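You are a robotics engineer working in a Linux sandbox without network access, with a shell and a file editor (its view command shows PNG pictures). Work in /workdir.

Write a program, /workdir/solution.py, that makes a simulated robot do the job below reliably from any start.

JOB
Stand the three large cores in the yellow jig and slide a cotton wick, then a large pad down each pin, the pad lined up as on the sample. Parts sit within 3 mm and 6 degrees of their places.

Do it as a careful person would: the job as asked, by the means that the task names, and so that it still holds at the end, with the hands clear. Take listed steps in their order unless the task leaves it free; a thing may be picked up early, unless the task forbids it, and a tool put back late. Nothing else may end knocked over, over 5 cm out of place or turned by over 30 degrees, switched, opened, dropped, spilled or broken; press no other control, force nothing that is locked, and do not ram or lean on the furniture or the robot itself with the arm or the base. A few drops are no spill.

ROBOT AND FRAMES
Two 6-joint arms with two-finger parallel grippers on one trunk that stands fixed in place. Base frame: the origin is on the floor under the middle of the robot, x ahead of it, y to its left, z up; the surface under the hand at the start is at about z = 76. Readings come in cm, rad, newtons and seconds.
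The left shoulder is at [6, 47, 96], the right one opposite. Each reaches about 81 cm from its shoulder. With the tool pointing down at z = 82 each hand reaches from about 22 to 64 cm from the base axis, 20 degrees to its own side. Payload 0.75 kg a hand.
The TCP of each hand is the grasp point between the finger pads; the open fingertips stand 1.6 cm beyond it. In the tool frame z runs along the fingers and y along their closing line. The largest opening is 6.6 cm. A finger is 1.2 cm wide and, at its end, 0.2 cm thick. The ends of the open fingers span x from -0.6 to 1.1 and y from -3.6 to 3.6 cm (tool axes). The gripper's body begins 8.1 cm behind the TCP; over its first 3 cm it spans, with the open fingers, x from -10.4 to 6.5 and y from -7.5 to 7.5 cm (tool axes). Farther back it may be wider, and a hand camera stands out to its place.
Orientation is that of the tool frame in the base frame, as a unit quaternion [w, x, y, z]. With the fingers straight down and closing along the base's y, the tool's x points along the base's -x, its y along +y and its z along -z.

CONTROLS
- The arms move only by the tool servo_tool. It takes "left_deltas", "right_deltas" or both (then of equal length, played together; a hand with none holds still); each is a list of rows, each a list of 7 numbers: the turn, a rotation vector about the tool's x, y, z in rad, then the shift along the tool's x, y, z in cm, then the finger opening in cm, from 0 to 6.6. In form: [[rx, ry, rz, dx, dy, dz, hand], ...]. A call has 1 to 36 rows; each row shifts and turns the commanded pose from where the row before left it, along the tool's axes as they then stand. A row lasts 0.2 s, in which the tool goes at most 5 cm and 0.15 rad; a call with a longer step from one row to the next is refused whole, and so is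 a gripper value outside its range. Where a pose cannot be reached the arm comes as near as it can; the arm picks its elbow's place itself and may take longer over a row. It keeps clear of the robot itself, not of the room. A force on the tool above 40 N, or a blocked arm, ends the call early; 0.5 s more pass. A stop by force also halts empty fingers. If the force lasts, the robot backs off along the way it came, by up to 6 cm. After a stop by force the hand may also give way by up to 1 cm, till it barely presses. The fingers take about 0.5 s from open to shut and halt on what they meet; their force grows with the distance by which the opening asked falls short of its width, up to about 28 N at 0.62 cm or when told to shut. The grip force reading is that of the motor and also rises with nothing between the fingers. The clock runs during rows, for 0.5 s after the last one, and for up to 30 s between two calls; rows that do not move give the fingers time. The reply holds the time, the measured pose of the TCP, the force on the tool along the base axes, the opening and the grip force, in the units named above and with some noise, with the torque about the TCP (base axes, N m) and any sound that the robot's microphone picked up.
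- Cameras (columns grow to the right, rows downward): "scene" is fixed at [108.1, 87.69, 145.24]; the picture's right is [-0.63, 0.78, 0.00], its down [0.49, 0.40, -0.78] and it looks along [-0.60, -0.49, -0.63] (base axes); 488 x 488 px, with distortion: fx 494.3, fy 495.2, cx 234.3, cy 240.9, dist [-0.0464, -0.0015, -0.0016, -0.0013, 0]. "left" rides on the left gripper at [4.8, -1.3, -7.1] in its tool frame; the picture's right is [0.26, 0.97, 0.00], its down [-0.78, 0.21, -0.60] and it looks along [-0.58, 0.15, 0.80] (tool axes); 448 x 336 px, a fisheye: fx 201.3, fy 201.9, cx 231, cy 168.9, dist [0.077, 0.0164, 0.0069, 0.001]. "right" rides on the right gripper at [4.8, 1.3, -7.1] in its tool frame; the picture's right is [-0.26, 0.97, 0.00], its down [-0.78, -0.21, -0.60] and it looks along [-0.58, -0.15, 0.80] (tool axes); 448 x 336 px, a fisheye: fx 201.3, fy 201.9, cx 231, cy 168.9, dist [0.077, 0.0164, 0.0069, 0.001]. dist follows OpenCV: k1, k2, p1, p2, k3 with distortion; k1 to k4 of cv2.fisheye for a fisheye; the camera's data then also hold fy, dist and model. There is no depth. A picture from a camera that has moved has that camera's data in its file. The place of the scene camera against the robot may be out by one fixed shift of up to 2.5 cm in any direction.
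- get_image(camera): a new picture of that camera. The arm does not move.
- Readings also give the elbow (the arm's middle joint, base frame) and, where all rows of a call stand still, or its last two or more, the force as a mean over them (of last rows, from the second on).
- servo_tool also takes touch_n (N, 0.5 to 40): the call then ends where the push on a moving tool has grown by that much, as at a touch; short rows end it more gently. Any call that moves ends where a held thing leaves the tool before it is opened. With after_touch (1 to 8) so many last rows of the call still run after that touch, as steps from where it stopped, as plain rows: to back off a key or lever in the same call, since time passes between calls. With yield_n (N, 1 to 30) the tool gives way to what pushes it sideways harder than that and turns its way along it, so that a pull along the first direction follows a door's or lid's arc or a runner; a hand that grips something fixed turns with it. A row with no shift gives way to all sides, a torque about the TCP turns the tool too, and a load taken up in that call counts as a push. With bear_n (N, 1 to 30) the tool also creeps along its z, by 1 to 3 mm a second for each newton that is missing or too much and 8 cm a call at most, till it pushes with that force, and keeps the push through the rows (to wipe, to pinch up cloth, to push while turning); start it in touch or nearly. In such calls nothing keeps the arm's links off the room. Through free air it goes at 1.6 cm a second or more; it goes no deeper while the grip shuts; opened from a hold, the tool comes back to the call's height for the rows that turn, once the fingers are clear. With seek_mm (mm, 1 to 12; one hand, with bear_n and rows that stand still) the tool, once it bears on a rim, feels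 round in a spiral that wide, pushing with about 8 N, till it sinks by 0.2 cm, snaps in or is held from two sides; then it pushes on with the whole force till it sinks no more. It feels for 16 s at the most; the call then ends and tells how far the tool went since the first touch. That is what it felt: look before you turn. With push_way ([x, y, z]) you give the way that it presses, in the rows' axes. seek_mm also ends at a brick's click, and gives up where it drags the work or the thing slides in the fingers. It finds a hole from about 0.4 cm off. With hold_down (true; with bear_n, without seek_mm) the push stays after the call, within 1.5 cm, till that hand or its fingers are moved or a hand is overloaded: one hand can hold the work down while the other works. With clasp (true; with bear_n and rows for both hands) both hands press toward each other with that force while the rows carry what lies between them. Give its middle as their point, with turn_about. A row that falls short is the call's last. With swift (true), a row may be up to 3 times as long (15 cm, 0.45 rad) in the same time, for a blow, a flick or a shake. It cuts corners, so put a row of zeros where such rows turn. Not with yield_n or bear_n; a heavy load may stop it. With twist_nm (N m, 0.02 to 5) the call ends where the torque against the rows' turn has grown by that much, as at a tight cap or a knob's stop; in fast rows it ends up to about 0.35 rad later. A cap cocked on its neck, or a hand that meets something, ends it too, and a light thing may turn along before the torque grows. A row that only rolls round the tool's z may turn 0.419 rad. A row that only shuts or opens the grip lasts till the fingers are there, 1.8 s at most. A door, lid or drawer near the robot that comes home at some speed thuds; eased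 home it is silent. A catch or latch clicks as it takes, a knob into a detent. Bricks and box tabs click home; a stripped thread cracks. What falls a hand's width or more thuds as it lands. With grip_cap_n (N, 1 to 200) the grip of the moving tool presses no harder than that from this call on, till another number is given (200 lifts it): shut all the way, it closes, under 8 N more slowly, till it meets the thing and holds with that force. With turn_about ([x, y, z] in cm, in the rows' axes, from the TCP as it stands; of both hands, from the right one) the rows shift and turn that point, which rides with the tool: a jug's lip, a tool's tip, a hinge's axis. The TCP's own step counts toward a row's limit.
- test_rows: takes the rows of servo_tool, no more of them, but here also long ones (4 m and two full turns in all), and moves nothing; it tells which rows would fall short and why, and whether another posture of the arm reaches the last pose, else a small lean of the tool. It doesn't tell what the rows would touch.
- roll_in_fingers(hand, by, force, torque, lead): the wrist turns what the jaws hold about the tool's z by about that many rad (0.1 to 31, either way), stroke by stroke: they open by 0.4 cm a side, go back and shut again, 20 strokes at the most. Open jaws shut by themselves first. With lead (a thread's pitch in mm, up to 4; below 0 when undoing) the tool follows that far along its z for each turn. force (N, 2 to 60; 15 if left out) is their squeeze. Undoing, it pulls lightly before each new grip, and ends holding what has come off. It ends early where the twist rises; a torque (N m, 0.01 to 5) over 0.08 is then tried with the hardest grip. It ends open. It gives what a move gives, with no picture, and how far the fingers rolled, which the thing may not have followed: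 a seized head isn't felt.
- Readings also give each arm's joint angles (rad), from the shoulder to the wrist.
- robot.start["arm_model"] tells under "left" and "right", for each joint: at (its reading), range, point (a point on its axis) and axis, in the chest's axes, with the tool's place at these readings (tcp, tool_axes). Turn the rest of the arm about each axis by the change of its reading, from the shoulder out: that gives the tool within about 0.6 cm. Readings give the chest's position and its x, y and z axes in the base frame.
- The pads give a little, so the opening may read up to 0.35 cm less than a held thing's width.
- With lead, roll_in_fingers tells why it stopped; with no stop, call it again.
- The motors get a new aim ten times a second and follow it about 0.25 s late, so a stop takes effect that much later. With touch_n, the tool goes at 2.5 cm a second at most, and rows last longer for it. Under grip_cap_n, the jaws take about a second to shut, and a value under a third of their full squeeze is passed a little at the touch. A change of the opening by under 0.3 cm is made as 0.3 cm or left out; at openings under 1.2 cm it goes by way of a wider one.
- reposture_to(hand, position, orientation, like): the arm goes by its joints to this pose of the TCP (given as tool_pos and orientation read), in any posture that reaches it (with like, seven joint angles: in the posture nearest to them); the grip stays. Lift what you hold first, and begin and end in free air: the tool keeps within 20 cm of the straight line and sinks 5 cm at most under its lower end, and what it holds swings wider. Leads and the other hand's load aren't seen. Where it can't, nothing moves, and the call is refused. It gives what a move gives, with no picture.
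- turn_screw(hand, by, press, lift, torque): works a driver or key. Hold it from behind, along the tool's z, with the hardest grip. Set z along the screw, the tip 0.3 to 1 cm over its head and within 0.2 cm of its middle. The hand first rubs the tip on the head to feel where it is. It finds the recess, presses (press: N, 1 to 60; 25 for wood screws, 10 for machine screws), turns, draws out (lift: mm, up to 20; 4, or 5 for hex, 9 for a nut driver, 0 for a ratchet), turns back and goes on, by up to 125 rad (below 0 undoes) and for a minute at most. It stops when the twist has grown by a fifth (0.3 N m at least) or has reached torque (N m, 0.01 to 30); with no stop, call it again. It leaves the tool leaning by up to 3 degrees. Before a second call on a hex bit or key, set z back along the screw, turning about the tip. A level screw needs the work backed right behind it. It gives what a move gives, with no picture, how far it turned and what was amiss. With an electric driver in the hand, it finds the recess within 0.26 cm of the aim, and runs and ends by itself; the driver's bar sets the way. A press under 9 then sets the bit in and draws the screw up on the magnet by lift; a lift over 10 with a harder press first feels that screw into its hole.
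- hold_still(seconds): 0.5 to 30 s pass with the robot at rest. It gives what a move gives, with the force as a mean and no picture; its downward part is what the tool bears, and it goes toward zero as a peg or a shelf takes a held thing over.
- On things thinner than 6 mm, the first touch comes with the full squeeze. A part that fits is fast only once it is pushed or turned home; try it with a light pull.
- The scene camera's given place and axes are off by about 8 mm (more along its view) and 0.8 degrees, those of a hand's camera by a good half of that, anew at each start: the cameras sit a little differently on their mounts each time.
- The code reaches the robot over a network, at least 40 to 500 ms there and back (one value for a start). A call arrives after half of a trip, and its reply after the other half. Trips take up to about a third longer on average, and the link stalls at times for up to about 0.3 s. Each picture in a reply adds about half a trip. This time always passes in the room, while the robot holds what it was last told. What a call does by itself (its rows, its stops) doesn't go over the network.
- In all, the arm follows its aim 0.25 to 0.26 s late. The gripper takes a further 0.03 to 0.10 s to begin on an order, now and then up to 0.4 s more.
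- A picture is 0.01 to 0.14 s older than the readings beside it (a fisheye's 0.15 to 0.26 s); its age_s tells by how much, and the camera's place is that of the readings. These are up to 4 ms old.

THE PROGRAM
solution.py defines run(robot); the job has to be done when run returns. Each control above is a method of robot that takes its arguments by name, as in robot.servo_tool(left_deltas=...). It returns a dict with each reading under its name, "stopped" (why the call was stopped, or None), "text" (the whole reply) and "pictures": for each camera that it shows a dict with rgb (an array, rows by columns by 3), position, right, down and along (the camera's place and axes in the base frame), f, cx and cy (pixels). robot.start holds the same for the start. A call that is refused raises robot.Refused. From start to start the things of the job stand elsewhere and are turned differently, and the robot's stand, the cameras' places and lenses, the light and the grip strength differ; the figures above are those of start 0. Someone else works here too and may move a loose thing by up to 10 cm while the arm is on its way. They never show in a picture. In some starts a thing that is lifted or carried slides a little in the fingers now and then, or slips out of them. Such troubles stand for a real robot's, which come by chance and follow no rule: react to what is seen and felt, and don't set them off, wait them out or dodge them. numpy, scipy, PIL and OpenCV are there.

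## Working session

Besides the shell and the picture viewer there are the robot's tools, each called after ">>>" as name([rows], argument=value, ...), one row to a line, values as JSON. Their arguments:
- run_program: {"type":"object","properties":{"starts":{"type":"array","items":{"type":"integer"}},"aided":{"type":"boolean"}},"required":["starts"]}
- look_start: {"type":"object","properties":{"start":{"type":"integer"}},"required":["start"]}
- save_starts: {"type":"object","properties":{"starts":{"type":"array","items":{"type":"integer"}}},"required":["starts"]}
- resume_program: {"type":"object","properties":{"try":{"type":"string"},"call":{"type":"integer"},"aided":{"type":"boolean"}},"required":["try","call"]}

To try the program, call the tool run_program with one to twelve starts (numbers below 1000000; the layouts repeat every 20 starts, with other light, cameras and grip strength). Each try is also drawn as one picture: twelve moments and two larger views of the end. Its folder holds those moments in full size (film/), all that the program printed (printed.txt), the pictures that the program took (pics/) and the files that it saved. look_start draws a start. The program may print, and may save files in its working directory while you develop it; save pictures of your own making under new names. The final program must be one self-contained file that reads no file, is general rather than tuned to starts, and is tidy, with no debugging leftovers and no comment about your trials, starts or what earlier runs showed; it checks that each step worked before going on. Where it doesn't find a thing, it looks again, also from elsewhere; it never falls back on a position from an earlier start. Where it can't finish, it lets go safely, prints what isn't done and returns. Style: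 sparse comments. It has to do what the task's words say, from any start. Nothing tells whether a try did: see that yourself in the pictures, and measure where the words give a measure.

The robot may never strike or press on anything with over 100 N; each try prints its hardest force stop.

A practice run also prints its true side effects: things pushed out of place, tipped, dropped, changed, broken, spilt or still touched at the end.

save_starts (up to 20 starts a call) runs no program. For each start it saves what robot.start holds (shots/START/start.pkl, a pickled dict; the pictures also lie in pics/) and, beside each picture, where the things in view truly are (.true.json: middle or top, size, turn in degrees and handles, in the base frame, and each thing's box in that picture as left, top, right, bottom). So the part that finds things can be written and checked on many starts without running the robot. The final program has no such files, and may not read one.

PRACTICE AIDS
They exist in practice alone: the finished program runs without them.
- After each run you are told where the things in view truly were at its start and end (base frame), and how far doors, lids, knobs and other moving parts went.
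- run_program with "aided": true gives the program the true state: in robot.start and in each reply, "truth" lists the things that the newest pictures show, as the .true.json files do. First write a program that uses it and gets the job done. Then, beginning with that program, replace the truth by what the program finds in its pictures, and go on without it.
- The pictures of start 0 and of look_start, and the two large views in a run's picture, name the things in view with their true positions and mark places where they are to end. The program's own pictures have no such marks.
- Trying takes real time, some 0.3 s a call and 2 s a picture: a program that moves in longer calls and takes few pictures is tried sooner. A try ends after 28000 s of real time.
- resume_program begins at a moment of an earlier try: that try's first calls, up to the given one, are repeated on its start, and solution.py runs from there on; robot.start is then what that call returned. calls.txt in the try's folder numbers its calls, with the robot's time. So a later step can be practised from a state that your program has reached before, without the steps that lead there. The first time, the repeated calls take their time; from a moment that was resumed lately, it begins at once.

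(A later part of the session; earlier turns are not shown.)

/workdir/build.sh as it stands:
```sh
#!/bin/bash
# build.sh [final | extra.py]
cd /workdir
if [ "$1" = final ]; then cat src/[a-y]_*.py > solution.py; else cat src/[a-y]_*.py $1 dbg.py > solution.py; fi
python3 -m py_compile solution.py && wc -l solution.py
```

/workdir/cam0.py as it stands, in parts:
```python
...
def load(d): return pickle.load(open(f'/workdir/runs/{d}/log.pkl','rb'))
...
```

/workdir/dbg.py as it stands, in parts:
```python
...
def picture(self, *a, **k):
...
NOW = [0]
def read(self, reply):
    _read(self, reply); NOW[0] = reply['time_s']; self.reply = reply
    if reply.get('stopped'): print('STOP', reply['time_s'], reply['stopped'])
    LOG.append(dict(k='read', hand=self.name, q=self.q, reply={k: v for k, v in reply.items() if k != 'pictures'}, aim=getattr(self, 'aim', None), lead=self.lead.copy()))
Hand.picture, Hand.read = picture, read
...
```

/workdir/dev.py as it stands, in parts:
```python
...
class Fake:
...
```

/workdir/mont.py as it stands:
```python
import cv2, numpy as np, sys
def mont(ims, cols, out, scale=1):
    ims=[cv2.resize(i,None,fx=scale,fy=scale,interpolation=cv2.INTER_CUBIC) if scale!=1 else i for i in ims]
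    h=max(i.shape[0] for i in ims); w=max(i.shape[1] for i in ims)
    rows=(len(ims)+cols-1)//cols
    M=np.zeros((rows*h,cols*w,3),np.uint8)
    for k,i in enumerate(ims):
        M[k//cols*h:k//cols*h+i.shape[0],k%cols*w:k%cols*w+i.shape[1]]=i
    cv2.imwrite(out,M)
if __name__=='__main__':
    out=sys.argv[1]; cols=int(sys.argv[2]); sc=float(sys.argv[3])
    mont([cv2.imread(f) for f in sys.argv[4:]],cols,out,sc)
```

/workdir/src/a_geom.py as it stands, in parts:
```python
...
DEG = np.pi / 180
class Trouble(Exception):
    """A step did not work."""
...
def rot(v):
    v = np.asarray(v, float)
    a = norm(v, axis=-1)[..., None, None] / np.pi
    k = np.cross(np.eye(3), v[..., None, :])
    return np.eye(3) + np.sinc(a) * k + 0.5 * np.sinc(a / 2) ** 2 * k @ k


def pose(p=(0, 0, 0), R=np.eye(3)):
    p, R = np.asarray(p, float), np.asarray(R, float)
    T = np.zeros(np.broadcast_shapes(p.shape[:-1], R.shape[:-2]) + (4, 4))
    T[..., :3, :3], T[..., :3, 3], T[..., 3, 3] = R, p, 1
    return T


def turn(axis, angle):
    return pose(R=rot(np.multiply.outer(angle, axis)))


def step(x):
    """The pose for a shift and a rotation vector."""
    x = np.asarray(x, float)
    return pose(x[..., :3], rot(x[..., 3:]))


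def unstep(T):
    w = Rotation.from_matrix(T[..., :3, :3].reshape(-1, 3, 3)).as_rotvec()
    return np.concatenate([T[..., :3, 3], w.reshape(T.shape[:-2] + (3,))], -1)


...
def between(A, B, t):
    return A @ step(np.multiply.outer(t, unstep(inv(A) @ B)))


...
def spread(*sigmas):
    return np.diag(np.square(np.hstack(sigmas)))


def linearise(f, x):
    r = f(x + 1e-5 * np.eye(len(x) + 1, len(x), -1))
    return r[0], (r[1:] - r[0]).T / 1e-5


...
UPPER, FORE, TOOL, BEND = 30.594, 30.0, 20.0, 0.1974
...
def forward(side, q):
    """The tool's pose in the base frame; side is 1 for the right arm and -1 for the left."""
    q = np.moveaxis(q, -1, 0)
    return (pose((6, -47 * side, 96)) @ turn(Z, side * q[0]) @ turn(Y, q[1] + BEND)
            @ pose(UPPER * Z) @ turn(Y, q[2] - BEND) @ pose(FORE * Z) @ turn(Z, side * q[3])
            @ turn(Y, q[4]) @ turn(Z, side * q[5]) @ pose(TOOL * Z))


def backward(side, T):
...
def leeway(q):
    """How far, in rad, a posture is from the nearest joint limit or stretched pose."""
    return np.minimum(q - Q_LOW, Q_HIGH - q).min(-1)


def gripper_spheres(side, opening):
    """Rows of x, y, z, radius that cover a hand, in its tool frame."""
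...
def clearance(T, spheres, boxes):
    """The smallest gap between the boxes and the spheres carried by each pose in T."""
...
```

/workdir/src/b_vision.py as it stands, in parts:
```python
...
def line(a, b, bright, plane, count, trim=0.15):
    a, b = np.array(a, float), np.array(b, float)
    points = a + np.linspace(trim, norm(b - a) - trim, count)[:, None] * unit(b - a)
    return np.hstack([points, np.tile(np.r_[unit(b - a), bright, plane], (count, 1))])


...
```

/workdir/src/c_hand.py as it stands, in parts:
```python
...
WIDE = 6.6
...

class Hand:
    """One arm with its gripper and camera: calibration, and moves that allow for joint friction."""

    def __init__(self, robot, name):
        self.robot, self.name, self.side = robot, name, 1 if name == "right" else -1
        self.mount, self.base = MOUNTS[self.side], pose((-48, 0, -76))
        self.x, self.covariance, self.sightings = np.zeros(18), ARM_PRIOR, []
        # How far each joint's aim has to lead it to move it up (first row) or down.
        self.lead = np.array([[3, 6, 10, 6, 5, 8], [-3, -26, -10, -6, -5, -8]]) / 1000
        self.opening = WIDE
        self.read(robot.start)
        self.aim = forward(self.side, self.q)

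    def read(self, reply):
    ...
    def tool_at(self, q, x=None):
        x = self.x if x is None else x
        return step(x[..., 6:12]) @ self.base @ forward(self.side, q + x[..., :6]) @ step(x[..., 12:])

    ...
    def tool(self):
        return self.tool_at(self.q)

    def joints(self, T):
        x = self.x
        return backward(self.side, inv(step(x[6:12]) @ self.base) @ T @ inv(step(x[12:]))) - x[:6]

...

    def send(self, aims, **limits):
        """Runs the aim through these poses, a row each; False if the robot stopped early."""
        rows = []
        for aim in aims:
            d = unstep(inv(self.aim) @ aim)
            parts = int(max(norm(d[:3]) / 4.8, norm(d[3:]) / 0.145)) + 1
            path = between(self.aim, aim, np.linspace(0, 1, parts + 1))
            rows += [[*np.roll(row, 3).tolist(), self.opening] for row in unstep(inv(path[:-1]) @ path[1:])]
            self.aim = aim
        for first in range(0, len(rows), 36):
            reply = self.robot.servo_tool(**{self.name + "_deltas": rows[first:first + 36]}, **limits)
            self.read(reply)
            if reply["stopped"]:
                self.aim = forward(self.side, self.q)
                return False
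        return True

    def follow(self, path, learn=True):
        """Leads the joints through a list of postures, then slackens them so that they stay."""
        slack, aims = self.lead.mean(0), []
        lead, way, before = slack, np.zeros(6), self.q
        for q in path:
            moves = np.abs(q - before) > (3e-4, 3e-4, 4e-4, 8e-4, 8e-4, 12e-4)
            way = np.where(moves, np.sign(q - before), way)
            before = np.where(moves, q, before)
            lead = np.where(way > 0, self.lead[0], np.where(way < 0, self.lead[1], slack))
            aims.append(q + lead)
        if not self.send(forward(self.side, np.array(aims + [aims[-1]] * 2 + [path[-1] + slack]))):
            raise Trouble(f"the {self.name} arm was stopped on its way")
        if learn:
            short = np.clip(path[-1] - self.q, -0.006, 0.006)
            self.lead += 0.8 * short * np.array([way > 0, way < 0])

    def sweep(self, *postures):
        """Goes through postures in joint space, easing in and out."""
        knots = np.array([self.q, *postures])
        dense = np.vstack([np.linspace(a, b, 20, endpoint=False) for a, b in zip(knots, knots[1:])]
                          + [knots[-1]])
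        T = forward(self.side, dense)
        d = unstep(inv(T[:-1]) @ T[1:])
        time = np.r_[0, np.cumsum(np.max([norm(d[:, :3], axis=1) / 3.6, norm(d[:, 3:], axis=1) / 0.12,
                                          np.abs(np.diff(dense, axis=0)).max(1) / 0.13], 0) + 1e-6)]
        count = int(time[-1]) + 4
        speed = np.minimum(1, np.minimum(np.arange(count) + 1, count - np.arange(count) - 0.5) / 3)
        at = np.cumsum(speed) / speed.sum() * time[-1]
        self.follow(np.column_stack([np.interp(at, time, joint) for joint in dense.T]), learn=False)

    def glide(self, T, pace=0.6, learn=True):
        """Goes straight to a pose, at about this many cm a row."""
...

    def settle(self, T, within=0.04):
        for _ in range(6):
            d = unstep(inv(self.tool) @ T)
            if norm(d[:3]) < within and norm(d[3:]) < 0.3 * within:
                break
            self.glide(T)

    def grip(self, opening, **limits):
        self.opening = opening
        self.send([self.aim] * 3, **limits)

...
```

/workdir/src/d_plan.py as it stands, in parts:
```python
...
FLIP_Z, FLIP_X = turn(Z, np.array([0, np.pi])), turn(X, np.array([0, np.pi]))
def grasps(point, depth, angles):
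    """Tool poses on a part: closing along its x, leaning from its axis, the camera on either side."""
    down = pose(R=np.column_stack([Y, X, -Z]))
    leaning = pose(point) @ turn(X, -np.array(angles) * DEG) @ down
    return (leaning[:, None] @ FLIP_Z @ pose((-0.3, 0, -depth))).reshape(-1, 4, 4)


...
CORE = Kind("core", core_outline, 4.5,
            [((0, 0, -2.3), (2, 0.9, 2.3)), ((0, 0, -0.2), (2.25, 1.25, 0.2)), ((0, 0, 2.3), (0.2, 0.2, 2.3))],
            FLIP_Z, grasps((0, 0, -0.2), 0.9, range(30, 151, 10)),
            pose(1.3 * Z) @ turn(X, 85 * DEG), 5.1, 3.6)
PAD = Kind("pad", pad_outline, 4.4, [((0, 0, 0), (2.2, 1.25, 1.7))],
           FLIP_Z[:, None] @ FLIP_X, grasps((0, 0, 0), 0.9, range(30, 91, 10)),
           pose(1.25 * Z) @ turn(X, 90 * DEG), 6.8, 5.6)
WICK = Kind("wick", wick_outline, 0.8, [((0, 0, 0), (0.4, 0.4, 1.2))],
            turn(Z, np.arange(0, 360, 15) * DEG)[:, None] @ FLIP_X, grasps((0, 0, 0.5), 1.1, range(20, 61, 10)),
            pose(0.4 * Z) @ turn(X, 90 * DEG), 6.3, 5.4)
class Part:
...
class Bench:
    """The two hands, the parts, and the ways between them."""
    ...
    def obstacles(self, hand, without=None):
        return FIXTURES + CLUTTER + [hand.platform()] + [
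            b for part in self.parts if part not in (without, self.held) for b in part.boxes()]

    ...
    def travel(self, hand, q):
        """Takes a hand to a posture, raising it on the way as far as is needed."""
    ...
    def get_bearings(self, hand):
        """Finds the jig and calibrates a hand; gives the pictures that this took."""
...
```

```bash
cd /workdir && cat > exp4.py <<'E'
def run(robot):
    b=Bench(robot); h=b.hands[0]
    q=np.array([.9,.95,.55,.5,.2,-.5]); b.travel(h,q); T=h.tool
    Zr=[0,0,0,0,0,0,6.6]
    def mv(d): return [0,0,0,0,d,0,6.6]
    def rz(d): return [0,0,d,0,0,0,6.6]
    tests={'p.003':lambda s:[mv(.003*s)],'p.01':lambda s:[mv(.01*s)],'p.05':lambda s:[mv(.05*s)],'p.05+3':lambda s:[mv(.05*s)]+[Zr]*3,'p.3bf':lambda s:[mv(.3),mv(-.3)],'p2bf':lambda s:[mv(2),mv(-2),Zr,Zr],
      'r.0002':lambda s:[rz(.0002*s)],'r.001':lambda s:[rz(.001*s)],'r.001+3':lambda s:[rz(.001*s)]+[Zr]*3,'r.02bf':lambda s:[rz(.02),rz(-.02)]}
    for name,f in tests.items():
        Q=[];P=[]
        for i in range(14):
            h.read(robot.servo_tool(left_deltas=f(1 if i%2 else -1))); Q.append(h.q); P.append(unstep(inv(T)@h.tool))
        print(name,(np.std(Q,0)*1e3).round(1),(np.std(P,0)*[10,10,10,1e3,1e3,1e3]).round(2),(np.array(Q)[:,2]*1e3).round().astype(int))
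E
./build.sh exp4.py
```

```text
770 solution.py
```

>>> run_program(starts=[3], aided=true)

```text
start 3: the program ran to its end; ended at 188 s after 142 calls; force stops 0; side effects: none; picture: runs/008_start3/film.png
truly, at the start (base frame, cm): large core middle [43.1, 29.3, 77.3], turned 83.0 degrees; cotton wick middle [38.0, -2.9, 77.8], turned -90.0 degrees; large pad middle [42.9, -19.4, 77.2], turned 56.0 degrees; large core middle [38.2, 18.5, 77.3], turned 79.0 degrees; cotton wick middle [38.0, -6.5, 77.8], turned -90.0 degrees; large pad middle [46.2, -26.2, 77.2], turned 76.0 degrees; large core middle [40.1, 9.0, 77.3], turned 80.0 degrees; cotton wick middle [38.0, -10.1, 77.8], turned -90.0 degrees; large pad middle [37.0, -27.9, 77.2], turned -14.0 degrees; bench scale tare button middle [57.4, 16.5, 77.9], slid to -0.0 (shut 0.0, open 0.2); batch card middle [61.0, 2.0, 76.1], turned -86.0 degrees; bench scale middle [66.0, 22.0, 76.9], turned -90.0 degrees; rubber stamp middle [73.0, 2.0, 79.9], turned -90.0 degrees
truly, at the end (base frame, cm): large core middle [43.1, 29.3, 77.3], turned 83.0 degrees; cotton wick middle [38.0, -2.9, 77.8], turned -90.0 degrees; large pad middle [42.9, -19.4, 77.2], turned 56.0 degrees; large core middle [38.2, 18.5, 77.3], turned 79.0 degrees; cotton wick middle [38.0, -6.5, 77.8], turned -90.0 degrees; large pad middle [46.2, -26.2, 77.2], turned 76.0 degrees; large core middle [40.1, 9.0, 77.3], turned 80.0 degrees; cotton wick middle [38.0, -10.1, 77.8], turned -90.0 degrees; large pad middle [37.0, -27.9, 77.2], turned -14.0 degrees; batch card middle [61.0, 2.0, 76.1], turned -86.0 degrees; ink pad middle [73.5, -10.0, 76.8], turned -90.0 degrees; sponge middle [73.0, -24.0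, 77.6]; rubber stamp middle [73.0, 2.0, 79.9], turned -90.0 degrees; bench scale tare button middle [57.4, 16.5, 77.9], slid to -0.0 (shut 0.0, open 0.2)
truly, parts that move: bench scale tare button slides from 0 (shut) to 2 (open) mm: -0 at the start, -0 to -0 on the way, -0 at the end
p.003 [0.2 0.3 0.2 0.  0.4 0. ] [0.09 0.17 0.04 0.33 0.21 0.03] [515 515 515 515 515 515 515 515 515 515 515 515 516 516]
p.01 [0.2 2.  9.6 9.2 3.1 8. ] [2.55 0.23 0.15 0.65 4.03 2.09] [516 516 518 519 519 518 518 518 519 536 538 538 539 539]
p.05 [0.1 0.4 2.  2.6 0.7 2.6] [1.05 0.13 0.15 0.56 2.   0.54] [534 534 533 533 533 533 532 532 530 530 529 529 529 528]
p.05+3 [0.1 1.3 4.5 7.5 2.6 7.9] [1.15 0.19 0.16 0.83 2.27 1.23] [527 527 527 527 528 540 542 532 530 531 530 530 529 529]
p.3bf [0.3 1.1 3.9 7.1 2.  7.1] [0.99 0.24 0.15 0.9  1.55 1.23] [530 530 545 539 534 533 536 534 534 536 538 536 535 540]
p2bf [ 1.3  4.2  9.6 12.3  4.1 12.8] [3.32 0.75 0.7  0.32 4.47 1.71] [528 533 522 500 510 528 530 507 519 510 513 526 525 516]
r.0002 [0.2 1.1 2.2 2.4 0.9 2.4] [0.07 0.12 0.12 0.15 0.36 0.06] [518 518 518 519 519 520 521 521 522 523 522 523 523 525]
r.001 [0.2 1.  2.7 6.5 1.5 6.7] [0.21 0.1  0.08 0.46 0.34 0.72] [525 525 525 525 525 529 530 530 530 530 531 531 531 532]
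r.001+3 [0.1 0.9 5.9 6.9 3.1 6.7] [1.74 0.13 0.21 0.66 1.95 1.07] [533 537 538 539 535 534 529 525 522 523 525 525 525 525]
r.02bf [ 0.1  0.9  2.7 13.   3.9 14.8] [0.66 0.53 0.06 2.71 2.98 3.81] [522 525 525 524 525 525 530 530 528 530 530 531 528 528]
```

```bash
cd /workdir && cat > t.py <<'E'
exec(open('dev.py').read())
rows=[]
for gi,(run,h) in enumerate(itertools.product(('004_start3','004_start6'),('left','right'))):
    L=[e for e in pickle.load(open(f'runs/{run}/log.pkl','rb')) if e['cam']==h and e['tag']=='view']
    rb=Fake(); rb.start=L[0]['read']; H=Hand(rb,h); prev=None
    for e in L:
        H.read(e['read']); A=pose(*e['cmd']); a=backward(H.side,A)
        if prev is not None:
            J=linearise(lambda x:backward(H.side,pose((30,-12*H.side,104))@step(x)@pose((-30,12*H.side,-104))@A),np.zeros(6))[1]
            rows.append((gi,a,H.q,np.sign(a-prev),J,np.hypot(*((A[:3,3]-12*A[:3,2])[:2]-(6,-47*H.side)))))
        prev=a
G,a,q,s,J,reach=map(np.array,zip(*rows)); d=(a-q)*1e3; N=len(G)
ims=[]
for j in range(6):
    im=np.full((300,400,3),255,np.uint8)
    for k in range(-30,31,5): cv2.line(im,(0,150-k*5),(400,150-k*5),(200,200,200) if k else (0,0,0),1)
    for i in range(N): cv2.circle(im,(int((reach[i]-35)*10),int(150-d[i,j]*5)),3,[(0,0,255),(0,160,0),(255,0,0),(0,140,200)][G[i]],-1 if s[i,j]>0 else 1)
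    ims.append(im)
mont(ims,3,'v/a.png')
for bias in(0,1):
    A=np.zeros((N,6,24+24)); u=(reach-55)/10
    for j in range(6): A[:,j,4*j:4*j+4]=np.column_stack([u*0+1,u*(j in(1,2)),s[:,j],s[:,j]*u*(j in(1,2))])
    for i in range(N): A[i,:,24+6*G[i]:30+6*G[i]]=-J[i]*1e3*bias
    W=1/np.sqrt(((J*[.05,.05,.05,.002,.002,.002])**2).sum(2)*1e6+1)
    A2=(A*W[...,None]).reshape(-1,48); x=np.linalg.solve(A2.T@A2+np.diag([1e-3]*24+[4,4,4,1e4,1e4,1e4]*4),A2.T@(d*W).ravel())
    print(x[:24].reshape(6,4).round(1).tolist(),'\n',x[24:].reshape(4,6),'\nres',(d-A@x).std(0))
E
python3 t.py
```

```text
[[-0.0, 0.0, 1.8, 0.0], [-14.6, -5.9, 13.1, 2.6], [6.8, 5.0, 4.4, -2.9], [-1.0, 0.0, 2.9, 0.0], [-5.9, 0.0, 1.9, 0.0], [1.9, 0.0, 4.0, 0.0]] 
 [[0. 0. 0. 0. 0. 0.]
 [0. 0. 0. 0. 0. 0.]
 [0. 0. 0. 0. 0. 0.]
 [0. 0. 0. 0. 0. 0.]] 
res [ 1.796  7.62  11.301  3.663  6.958  4.656]
[[-0.3, 0.0, 1.5, 0.0], [-14.6, -3.7, 14.0, 3.9], [-4.3, 1.0, 7.0, -0.0], [-2.6, 0.0, 3.0, 0.0], [-1.8, 0.0, 3.1, 0.0], [0.6, 0.0, 3.6, 0.0]] 
 [[ 0.013 -0.029  0.297 -0.007 -0.006  0.   ]
 [ 0.088  0.104  0.208  0.003 -0.004  0.   ]
 [ 0.031 -0.074  0.243 -0.003 -0.005 -0.001]
 [ 0.139  0.086  0.33   0.005 -0.005 -0.   ]] 
res [1.684 7.26  9.814 3.038 6.056 3.516]
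```

View /workdir/v/a.png

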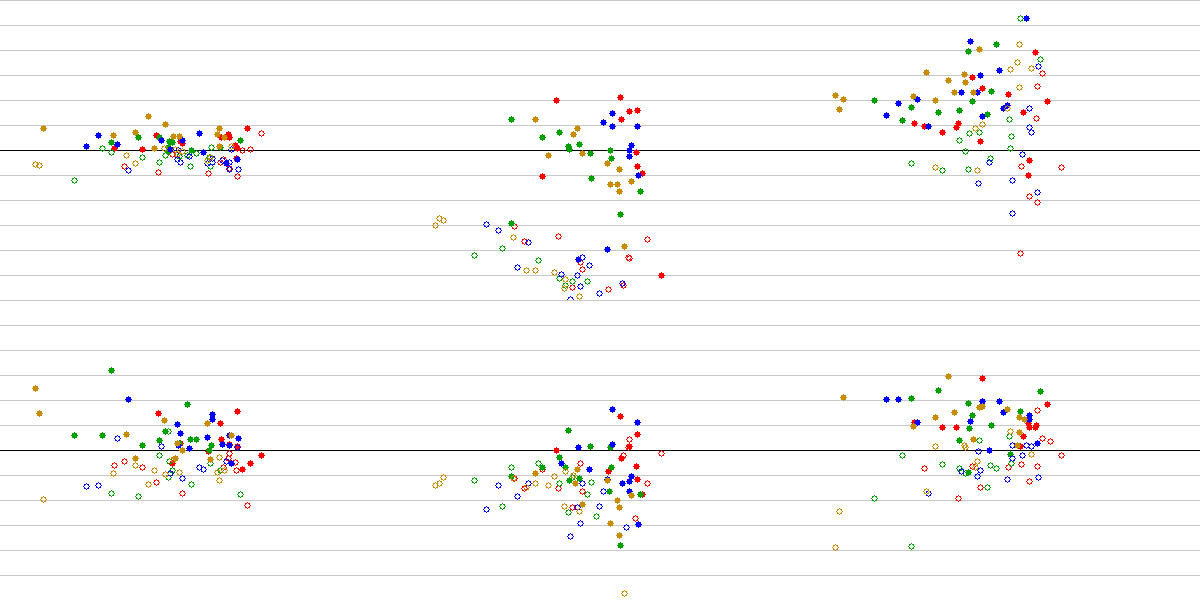

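```bash
cd /workdir && python3 - <<'E'
s=open('src/c_hand.py').read()
s=s.replace('''        # How far each joint's aim has to lead it to move it up (first row) or down.
        self.lead = np.array([[3, 6, 10, 6, 5, 8], [-3, -26, -10, -6, -5, -8]]) / 1000
        self.opening = WIDE
        self.read(robot.start)
        self.aim = forward(self.side, self.q)
''','''        self.opening = WIDE
        self.read(robot.start)
        self.drive = Drive(self.side, self.q)
''')
s=s.replace('''class Hand:
''','''class Drive:
    """Learns how far the aim has to lead each joint: its sag, its friction, and the aim's own error."""

    PIVOT = pose((35, 0, 95))
    JITTER = spread([0.05] * 3, [0.002] * 3)

    def __init__(self, side, q):
        self.side, self.aim = side, forward(side, q)
        self.band = np.array([0, -14, -4, 0, -2, 0, 1.6, 13, 6, 3, 3, 3.6]) / 1000
        self.covariance = spread([0.25] * 3, [0.005] * 3, np.array([0.5, 4, 2, 2, 2, 1, 0.5, 3, 2, 1, 1, 1]) / 1000)

    def lose_aim(self, q):
        self.aim = forward(self.side, q + self.terms(q, 0) @ self.band)
        self.covariance[:6], self.covariance[:, :6] = 0, 0
        self.covariance[:6, :6] = spread([0.6] * 3, [0.012] * 3)

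    def terms(self, q, way):
        reach = UPPER * np.sin(q[1] + BEND) + FORE * np.sin(q[1] + q[2]) + 6 * np.sin(q[1] + q[2] + q[4])
        load = np.diag([1, np.clip(reach / 38 - 0.38, 0.4, 1.3), 1, 1, 1, 1])
        return np.hstack([load, load * way])

    def aim_for(self, q, way):
        return forward(self.side, q + self.terms(q, way) @ self.band)

    def learn(self, wanted, got, way, distance):
        def shifted(x):
            return self.PIVOT @ step(x) @ inv(self.PIVOT) @ self.aim

        J = linearise(lambda x: backward(self.side, shifted(x)), np.zeros(6))[1]
        own = linearise(lambda x: backward(self.side, self.aim @ step(x)), np.zeros(6))[1]
        moved = way != 0
        H = np.hstack([-J, self.terms(wanted, way)])[moved]
        noise = (own @ self.JITTER @ own.T + spread([0.0012] * 6))[moved][:, moved]
        P = self.covariance + (0.02 + min(distance, 1)) * spread(
            [0.02] * 3, [0.0005] * 3, np.array([0.4, 3, 2, 2, 2, 1, 0.2, 1.5, 1, 0.5, 0.5, 0.5]) / 1000)
        gain = P @ H.T @ inv(H @ P @ H.T + noise)
        change = gain @ np.clip(wanted - got, -0.03, 0.03)[moved]
        self.aim, self.band, self.covariance = shifted(change[:6]), self.band + change[6:], P - gain @ H @ P


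class Hand:
''')
a=s.index('    def send(self'); b=s.index('    def sweep(')
s=s[:a]+'''    def send(self, aims, **limits):
        """Runs the aim through these poses, a row each; False if the robot stopped early."""
        rows, drive = [], self.drive
        for aim in aims:
            d = unstep(inv(drive.aim) @ aim)
            parts = int(max(norm(d[:3]) / 4.8, norm(d[3:]) / 0.145)) + 1
            path = between(drive.aim, aim, np.linspace(0, 1, parts + 1))
            rows += [[*np.roll(row, 3).round(7).tolist(), self.opening]
                     for row in unstep(inv(path[:-1]) @ path[1:])]
            drive.aim = aim
        for first in range(0, len(rows), 36):
            reply = self.robot.servo_tool(**{self.name + "_deltas": rows[first:first + 36]}, **limits)
            self.read(reply)
            if reply["stopped"]:
                drive.lose_aim(self.q)
                return False
        return True

    def follow(self, path, learn=True):
        """Leads the joints through a list of postures, then slackens them so that they stay."""
        aims, way, before, start = [], np.zeros(6), self.q, self.q
        for q in path:
            moves = np.abs(q - before) > (3e-4, 3e-4, 5e-4, 1e-3, 1e-3, 2e-3)
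            way, before = np.where(moves, np.sign(q - before), way), np.where(moves, q, before)
            aims.append(self.drive.aim_for(q, way))
        if not self.send(aims + [aims[-1]] * 2 + [self.drive.aim_for(path[-1], 0)]):
            raise Trouble(f"the {self.name} arm was stopped on its way")
        if learn:
            self.drive.learn(path[-1], self.q, way, np.abs(path[-1] - start).max())

'''+s[b:]
s=s.replace("for joint in dense.T]), learn=False)","for joint in dense.T]))")
a=s.index('    def settle('); b=s.index('    def grip(')
s=s[:a]+'''    def settle(self, T, within=0.1, point=np.eye(4), tries=6):
        """Brings a point of the tool to where T puts it, with as few joints as will do."""
        goal, weight = T @ point, np.array([1, 1, 0.4, 3, 3, 3])

        def misses(q):
            here = self.tool_at(q) @ point
            return weight * np.hstack([here[:, :3, 3] - goal[:3, 3], unstep(inv(goal) @ here)[:, 3:]])

        for _ in range(tries):
            r, J = linearise(misses, self.q)
            if norm(r) < within:
                return True
            options = []
            for used in itertools.product((0, 1), repeat=6):
                A = J * used
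                d = -np.linalg.solve(A.T @ A + 4 * np.eye(6), A.T @ r)
                options.append((norm(r + A @ d) ** 2 + 4 * d @ d + 0.0007 * sum(used), list(d)))
            self.follow([self.q + min(options)[1]])
        return norm(misses(self.q[None])) < within

'''+s[b:]
s=s.replace("self.send([self.aim] * 3, **limits)","self.send([self.drive.aim] * 3, **limits)")
open('src/c_hand.py','w').write(s)
s=open('dbg.py').read()
s=s.replace("aim=getattr(self, 'aim', None), lead=self.lead.copy()","aim=self.drive.aim if hasattr(self,'drive') else None")
open('dbg.py','w').write(s)
E
cat > exp3.py <<'E'
def truth_pose(t,O):
    x=rot([0,0,t.get('yaw',0)*DEG])[:,0]; z=np.cross(x,Z)*np.sin(t.get('tilt',0)*DEG)+Z*np.cos(t.get('tilt',0)*DEG)
    return pose(np.array(t['centre'])-O,np.stack([x,np.cross(z,x),z],1))
def err(h,T): d=unstep(inv(T)@h.tool); return np.r_[T[:3,:3]@d[:3],d[3:]/DEG].round(2)
O=np.array([48.5,-2,76])
def things(v,name): return [t for t in v.truth if t['name']==name]
def st(h,tag,T=None): print(tag,NOW[0],'' if T is None else err(h,T),'w',h.width,'ff',h.reply[h.name+'_finger_force'],'F',h.force)
def best(b,h,part,Ts,holds):
    out=[]
    for i,T in enumerate(Ts):
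        q=h.joints(T); l=leeway(q)
        if l>0: out.append((min(l,.3)*3+min(clearance(T,gripper_spheres(h.side,6),b.obstacles(h,part)),.5),i))
    return sorted(out)[::-1]
def run(robot):
    b=Bench(robot); h=b.hands[0]
    vs=b.get_bearings(h)
    seen={}
    for t in robot.start['truth']: seen[tuple(t['centre'])]=t
    K={'large core':CORE,'large pad':PAD,'cotton wick':WICK}
    b.parts=[Part(K[t['name']],truth_pose(t,O)) for t in seen.values() if t['name'] in K]
    core=min([p for p in b.parts if p.kind is CORE],key=lambda p:abs(p.T[1,3]-20))
    # staging pick from the body end
    G=grasps((0,0,-.2),.9,[110])
    for g in G: print(h.joints(core.T@g),clearance(core.T@g,gripper_spheres(-1,6.6),b.obstacles(h,core)))
    g=max(G,key=lambda g:leeway(h.joints(core.T@g))); T=core.T@g
    for back in(8,3.5):
        b.travel(h,h.joints(T@pose(-back*Z))); st(h,'hover',T@pose(-back*Z)); h.picture()
    h.glide(T); st(h,'at',T); h.settle(T); st(h,'settled',T); h.picture()
    h.grip(0); st(h,'grip',T); v=h.picture(); print(things(v,'large core'))
    b.held,b.in_hand=core,inv(g)
    h.glide(pose(4*Z)@T,1); st(h,'lift'); v=h.picture()
    S=pose((-13,18,0))@turn(Z,np.pi*1.2)@CORE.lying
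    print('stage',h.joints(S@g))
    b.travel(h,h.joints(pose(2*Z)@S@g)); v=h.picture()
    h.glide(pose(.1*Z)@S@g); st(h,'down',S@g); h.grip(5.6); v=h.picture(); h.glide(S@g@pose(-4*Z),1); v=h.picture()
    b.held=None; t=min(things(v,'large core'),key=lambda t:norm(np.array(t['centre'])-O-S[:3,3])); core.T=truth_pose(t,O); print(t,unstep(inv(S)@core.T))
    g=grasps((0,0,-.2),.9,[45])[1]; T=core.T@g; P=pose((0,6.6,5.1))@FLIP_Z@g
    print(h.joints(T),clearance(T,gripper_spheres(-1,6.6),b.obstacles(h,core)),h.joints(P))
    P=min(P,key=lambda P:P[0,2]*-1); h.opening=6.2
    for back in(8,3.5):
        b.travel(h,h.joints(T@pose(-back*Z))); st(h,'hover',T@pose(-back*Z)); h.picture()
    h.glide(T); st(h,'at',T); h.settle(T); st(h,'settled',T); h.picture()
    h.grip(0); st(h,'grip',T); v=h.picture()
    b.held,b.in_hand=core,inv(g)
    h.glide(pose(4*Z)@T,1); st(h,'lift'); v=h.picture()
    b.travel(h,h.joints(pose(3.6*Z)@P)); v=h.picture(); st(h,'over',pose(3.6*Z)@P)
    print([(t['centre'],t['yaw'],t['tilt']) for t in things(v,'large core')],(h.tool@inv(g))[:3,3]+O)
    h.settle(pose(3.2*Z)@P,.05); st(h,'settled',pose(3.2*Z)@P)
    for z in(2,1,0,-.3):
        h.glide(pose(z*Z)@P,.3,False); st(h,'in%g'%z,pose(z*Z)@P)
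    v=h.picture(); print([(t['centre'],t['yaw'],t['tilt']) for t in things(v,'large core')])
    h.grip(5.4); st(h,'open'); h.glide(h.tool@pose(-5*Z),1); v=h.picture(); b.held=None
    print([(t['centre'],t['yaw'],t['tilt']) for t in things(v,'large core')])
E
./build.sh exp3.py; cat > t.py <<'E'
exec(open('dev.py').read())
class R: start=pickle.load(open('shots/3/start.pkl','rb'))
b=Bench(R); h=b.hands[0]; h.base=pose((-48.5,2,-76))
core=truth_pose(dict(centre=[38.2,18.5,77.3],yaw=79,tilt=85),np.array([48.5,-2,76])); print(core, turn(Z,(79)*DEG)@CORE.lying)
G=grasps((0,0,-.2),.9,[110])
print(h.joints(core@G))
for yaw in (180,216,250,270,290):
  S=pose((-13,18,0))@turn(Z,yaw*DEG)@CORE.lying
  print(yaw,S[:3,2],h.joints(S@G),h.joints(S@grasps((0,0,-.2),.9,[45,60])),sep='\n')
E
python3 t.py
```

```text
858 solution.py
[[  0.191  -0.086   0.978 -10.3  ]
 [  0.982   0.017  -0.19   20.5  ]
 [  0.      0.996   0.087   1.3  ]
 [  0.      0.      0.      1.   ]] [[ 0.191 -0.086  0.978  0.   ]
 [ 0.982  0.017 -0.19   0.   ]
 [ 0.     0.996  0.087  1.3  ]
 [ 0.     0.     0.     1.   ]]
[[ 0.849  0.437  2.078 -0.78   0.376  1.355]
 [ 0.859  0.435  2.095 -0.812  0.368 -1.745]]
180
[0.    0.996 0.087]
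[[ 0.932  0.759  1.426 -0.263  1.323  2.615]
 [ 0.939  0.776  1.401 -0.26   1.332 -0.523]]
[[ 0.536  0.506  2.13   1.42   0.593  0.841]
 [ 0.548  0.498  2.122  1.405  0.59  -2.271]
 [ 0.643  0.467  2.031  0.781  0.501  1.546]
 [ 0.655  0.466  2.018  0.764  0.506 -1.565]]
216
[-0.586  0.806  0.087]
[[ 0.833  0.817  1.308 -0.047  1.45   3.048]
 [ 0.834  0.839  1.274 -0.046  1.463 -0.094]]
[[ 0.75   0.429  2.317  2.737  0.318  0.238]
 [ 0.753  0.422  2.301  2.714  0.297 -2.877]
 [ 0.776  0.41   2.148  0.433  0.168  2.562]
 [ 0.778  0.413  2.127  0.387  0.184 -0.53 ]]
250
[-0.936  0.341  0.087]
[[ 0.733  0.796  1.351  0.161  1.405 -2.817]
 [ 0.729  0.816  1.32   0.159  1.416  0.323]]
[[ 1.003  0.457  2.248 -1.91   0.427 -0.67 ]
 [ 0.994  0.45   2.235 -1.879  0.418  2.429]
 [ 0.924  0.43   2.106 -0.797  0.327 -1.841]
 [ 0.915  0.432  2.087 -0.76   0.335  1.254]]
270
[-0.996  0.     0.087]
[[ 0.681  0.751  1.442  0.279  1.307 -2.583]
 [ 0.674  0.768  1.417  0.276  1.315  0.555]]
[[ 1.093  0.516  2.107 -1.357  0.624 -0.855]
 [ 1.082  0.508  2.099 -1.345  0.622  2.259]
 [ 0.984  0.474  2.016 -0.769  0.531 -1.507]
 [ 0.972  0.473  2.004 -0.754  0.535  1.606]]
290
[-0.936 -0.341  0.087]
[[ 0.638  0.691  1.564  0.394  1.168 -2.362]
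 [ 0.629  0.704  1.548  0.39   1.173  0.774]]
[[ 1.129  0.597  1.919 -1.012  0.855 -0.882]
 [ 1.117  0.588  1.918 -1.011  0.855  2.243]
 [ 1.015  0.534  1.894 -0.665  0.735 -1.271]
 [ 1.002  0.53   1.889 -0.661  0.737  1.852]]
```

```bash
cd /workdir && sed -i 's/np.pi\*1.2/np.pi/' exp3.py && ./build.sh exp3.py; cat > pics.py <<'E'
import sys,pickle,glob,cv2,numpy as np
from mont import mont
run=sys.argv[1]; run=sorted(glob.glob('runs/*/log.pkl'))[-1] if run=='last' else f'runs/{run}/log.pkl'
L=[e for e in pickle.load(open(run,'rb')) if e['k']=='pic']
idx=eval(sys.argv[2]); ims=[]
for i in idx:
    if i>=len(L): continue
    im=np.ascontiguousarray(L[i]['pic']['rgb'][...,::-1])
    if len(sys.argv)>4: im=np.ascontiguousarray(im[20:260,110:350])
    cv2.putText(im,'%d t%.0f'%(i,L[i]['t']),(5,15),0,.5,(0,255,255),1); ims.append(im)
mont(ims,int(sys.argv[3]),'v/a.png',float(sys.argv[4]) if len(sys.argv)>4 else 1)
E
```

```text
858 solution.py
```

>>> run_program(starts=[3], aided=true)

```text
start 3: the program ran to its end; ended at 104 s after 48 calls; force stops 1, the hardest at 40 N; side effects: w large core1 is still touched; picture: runs/009_start3/film.png
truly, at the start (base frame, cm): large core middle [43.1, 29.3, 77.3], turned 83.0 degrees; cotton wick middle [38.0, -2.9, 77.8], turned -90.0 degrees; large pad middle [42.9, -19.4, 77.2], turned 56.0 degrees; large core middle [38.2, 18.5, 77.3], turned 79.0 degrees; cotton wick middle [38.0, -6.5, 77.8], turned -90.0 degrees; large pad middle [46.2, -26.2, 77.2], turned 76.0 degrees; large core middle [40.1, 9.0, 77.3], turned 80.0 degrees; cotton wick middle [38.0, -10.1, 77.8], turned -90.0 degrees; large pad middle [37.0, -27.9, 77.2], turned -14.0 degrees; bench scale tare button middle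 [57.4, 16.5, 77.9], slid to -0.0 (shut 0.0, open 0.2); batch card middle [61.0, 2.0, 76.1], turned -86.0 degrees; bench scale middle [66.0, 22.0, 76.9], turned -90.0 degrees; rubber stamp middle [73.0, 2.0, 79.9], turned -90.0 degrees
truly, at the end (base frame, cm): large core middle [43.1, 29.3, 77.3], turned 83.0 degrees; cotton wick middle [38.0, -2.9, 77.8], turned -90.0 degrees; large pad middle [42.9, -19.4, 77.2], turned 56.0 degrees; large core middle [48.0, 3.4, 91.5], turned 164.0 degrees; cotton wick middle [38.0, -6.5, 77.8], turned -90.0 degrees; large pad middle [46.2, -26.2, 77.2], turned 76.0 degrees; large core middle [40.1, 9.0, 77.3], turned 86.0 degrees; cotton wick middle [38.0, -10.1, 77.8], turned -90.0 degrees; large pad middle [37.0, -27.9, 77.2], turned -14.0 degrees; batch card middle [61.0, 2.0, 76.1], turned -86.0 degrees; bench scale tare button middle [57.4, 16.5, 77.9], slid to -0.0 (shut 0.0, open 0.2); rubber stamp middle [73.0, 2.0, 79.9], turned -90.0 degrees; bench scale middle [66.0, 22.0, 76.9], turned -90.0 degrees; ink pad middle [73.5, -10.0, 76.8], turned -90.0 degrees; sponge middle [73.0, -24.0, 77.6]; vaporiser core middle [60.8, 41.3, 77.2], turned -86.0 degrees
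truly, parts that move: bench scale tare button slides from 0 (shut) to 2 (open) mm: -0 at the start, -0 to -0 on the way, -0 at the end
03  0.01  0.26  0.09  0.04] w 6.6 ff 0.0 F [-3.9  3.3  1.1]
settled 52.4 [-0.05  0.07  0.03  0.23  0.11  0.02] w 6.6 ff 0.0 F [-0.9  1.4 -1.3]
grip 54.6 [-0.03  0.1   0.03  0.13  0.19  0.09] w 4.32 ff 30.5 F [-3.5  3.6 -0.2]
[{'name': 'large core', 'centre': [43.1, 29.3, 77.3], 'size': [4.5, 2.5, 9.3], 'yaw': 83.0, 'tilt': 85, 'foot_top_z': [75.7, 78.9]}, {'name': 'large core', 'centre': [38.2, 18.6, 77.3], 'size': [4.5, 2.5, 9.3], 'yaw': 79.0, 'tilt': 85, 'foot_top_z': [75.7, 79.0]}, {'name': 'large core', 'centre': [40.1, 9.0, 77.3], 'size': [4.5, 2.5, 9.3], 'yaw': 80.0, 'tilt': 85, 'foot_top_z': [75.7, 78.9]}]
lift 57.4  w 4.32 ff 29.8 F [ 2.  -3.2 -2.1]
stage [ 0.921  0.767  1.406 -0.261  1.361  2.581]
down 66.1 [-0.07  0.03  0.1   0.04 -0.06 -0.05] w 4.32 ff 29.6 F [-3.   2.6 -1.3]
{'name': 'large core', 'centre': [35.4, 16.0, 77.3], 'size': [4.5, 2.5, 9.3], 'yaw': -178.0, 'tilt': 85, 'foot_top_z': [75.7, 78.9]} [ 0.1   -0.     0.    -0.     0.035  0.003]
[ 0.549  0.496  2.122  1.446  0.601 -2.301] 0.3311067780955327 [[ 0.565  0.821  1.331  1.01   0.821  1.437]
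 [ 0.927  1.381  0.194 -0.538  2.197 -0.835]]
hover 82.0 [ 0.06 -0.21  0.23 -0.03 -0.42  0.58] w 6.24 ff 0.0 F [-0.1  1.   1.4]
hover 85.0 [ 0.02 -0.05 -0.04  0.09 -0.03 -0.07] w 6.24 ff 0.0 F [-0.7 -0.1 -1.9]
at 88.1 [ 0.01  0.04 -0.01  0.13  0.17 -0.11] w 6.24 ff 0.1 F [-1.6  1.7 -0.7]
settled 88.1 [ 0.01  0.04 -0.01  0.13  0.17 -0.11] w 6.24 ff 0.1 F [-1.6  1.7 -0.7]
grip 90.3 [ 0.04  0.02  0.01  0.12  0.15 -0.02] w 4.32 ff 30.5 F [-1.4  1.5 -0.4]
lift 93.2  w 4.32 ff 30.2 F [ 0.7 -1.8 -2.5]
over 100.0 [-6.02  8.1   2.79 -2.17 -4.35 -0.62] w 4.32 ff 30.5 F [ 1.4 -1.4  0.8]
[([43.1, 29.3, 77.3], 83.0, 85), ([42.4, 12.7, 87.2], 178.0, 5), ([40.1, 9.0, 77.3], 86.0, 85)] [42.503 12.677 87.423]
STOP 104.1 stopped in row 2 (left hand): the force on the tool passed its limit at 40 N (the readings are from after the stop); the commanded pose is now the measured one
Traceback (most recent call last):
  File "solution.py", line 856, in run
    try: _run(robot)
         ~~~~^^^^^^^
  File "solution.py", line 821, in run
    h.settle(pose(3.2*Z)@P,.05); st(h,'settled',pose(3.2*Z)@P)
    ~~~~~~~~^^^^^^^^^^^^^^^^^^^
  File "solution.py", line 594, in settle
    self.follow([self.q + min(options)[1]])
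    ~~~~~~~~~~~^^^^^^^^^^^^^^^^^^^^^^^^^^^^
  File "solution.py", line 550, in follow
    raise Trouble(f"the {self.name} arm was stopped on its way")
<run_path>.Trouble: the left arm was stopped on its way
```

```bash
cd /workdir && head -12 runs/009_start3/printed.txt | cut -c1-200; python3 pics.py last "range(6,21)" 4
```

```text
[ 0.838  0.445  2.058 -0.767  0.413  1.311] 0.3610287459192577
[ 0.844  0.442  2.082 -0.808  0.396 -1.782] 0.38215965900629245
hover 42.7 [ 0.1  -0.22  0.04  0.22 -0.29  0.01] w 6.6 ff 0.0 F [ 1.3 -2.2 -2.8]
hover 45.7 [-0.01 -0.1   0.14  0.26 -0.13  0.06] w 6.6 ff 0.1 F [-2.2  2.4 -1.1]
at 49.0 [-0.13  0.03  0.01  0.26  0.09  0.04] w 6.6 ff 0.0 F [-3.9  3.3  1.1]
settled 52.4 [-0.05  0.07  0.03  0.23  0.11  0.02] w 6.6 ff 0.0 F [-0.9  1.4 -1.3]
grip 54.6 [-0.03  0.1   0.03  0.13  0.19  0.09] w 4.32 ff 30.5 F [-3.5  3.6 -0.2]
[{'name': 'large core', 'centre': [43.1, 29.3, 77.3], 'size': [4.5, 2.5, 9.3], 'yaw': 83.0, 'tilt': 85, 'foot_top_z': [75.7, 78.9]}, {'name': 'large core', 'centre': [38.2, 18.6, 77.3], 'size': [4.5, 
lift 57.4  w 4.32 ff 29.8 F [ 2.  -3.2 -2.1]
stage [ 0.921  0.767  1.406 -0.261  1.361  2.581]
down 66.1 [-0.07  0.03  0.1   0.04 -0.06 -0.05] w 4.32 ff 29.6 F [-3.   2.6 -1.3]
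{'name': 'large core', 'centre': [35.4, 16.0, 77.3], 'size': [4.5, 2.5, 9.3], 'yaw': -178.0, 'tilt': 85, 'foot_top_z': [75.7, 78.9]} [ 0.1   -0.     0.    -0.     0.035  0.003]
```

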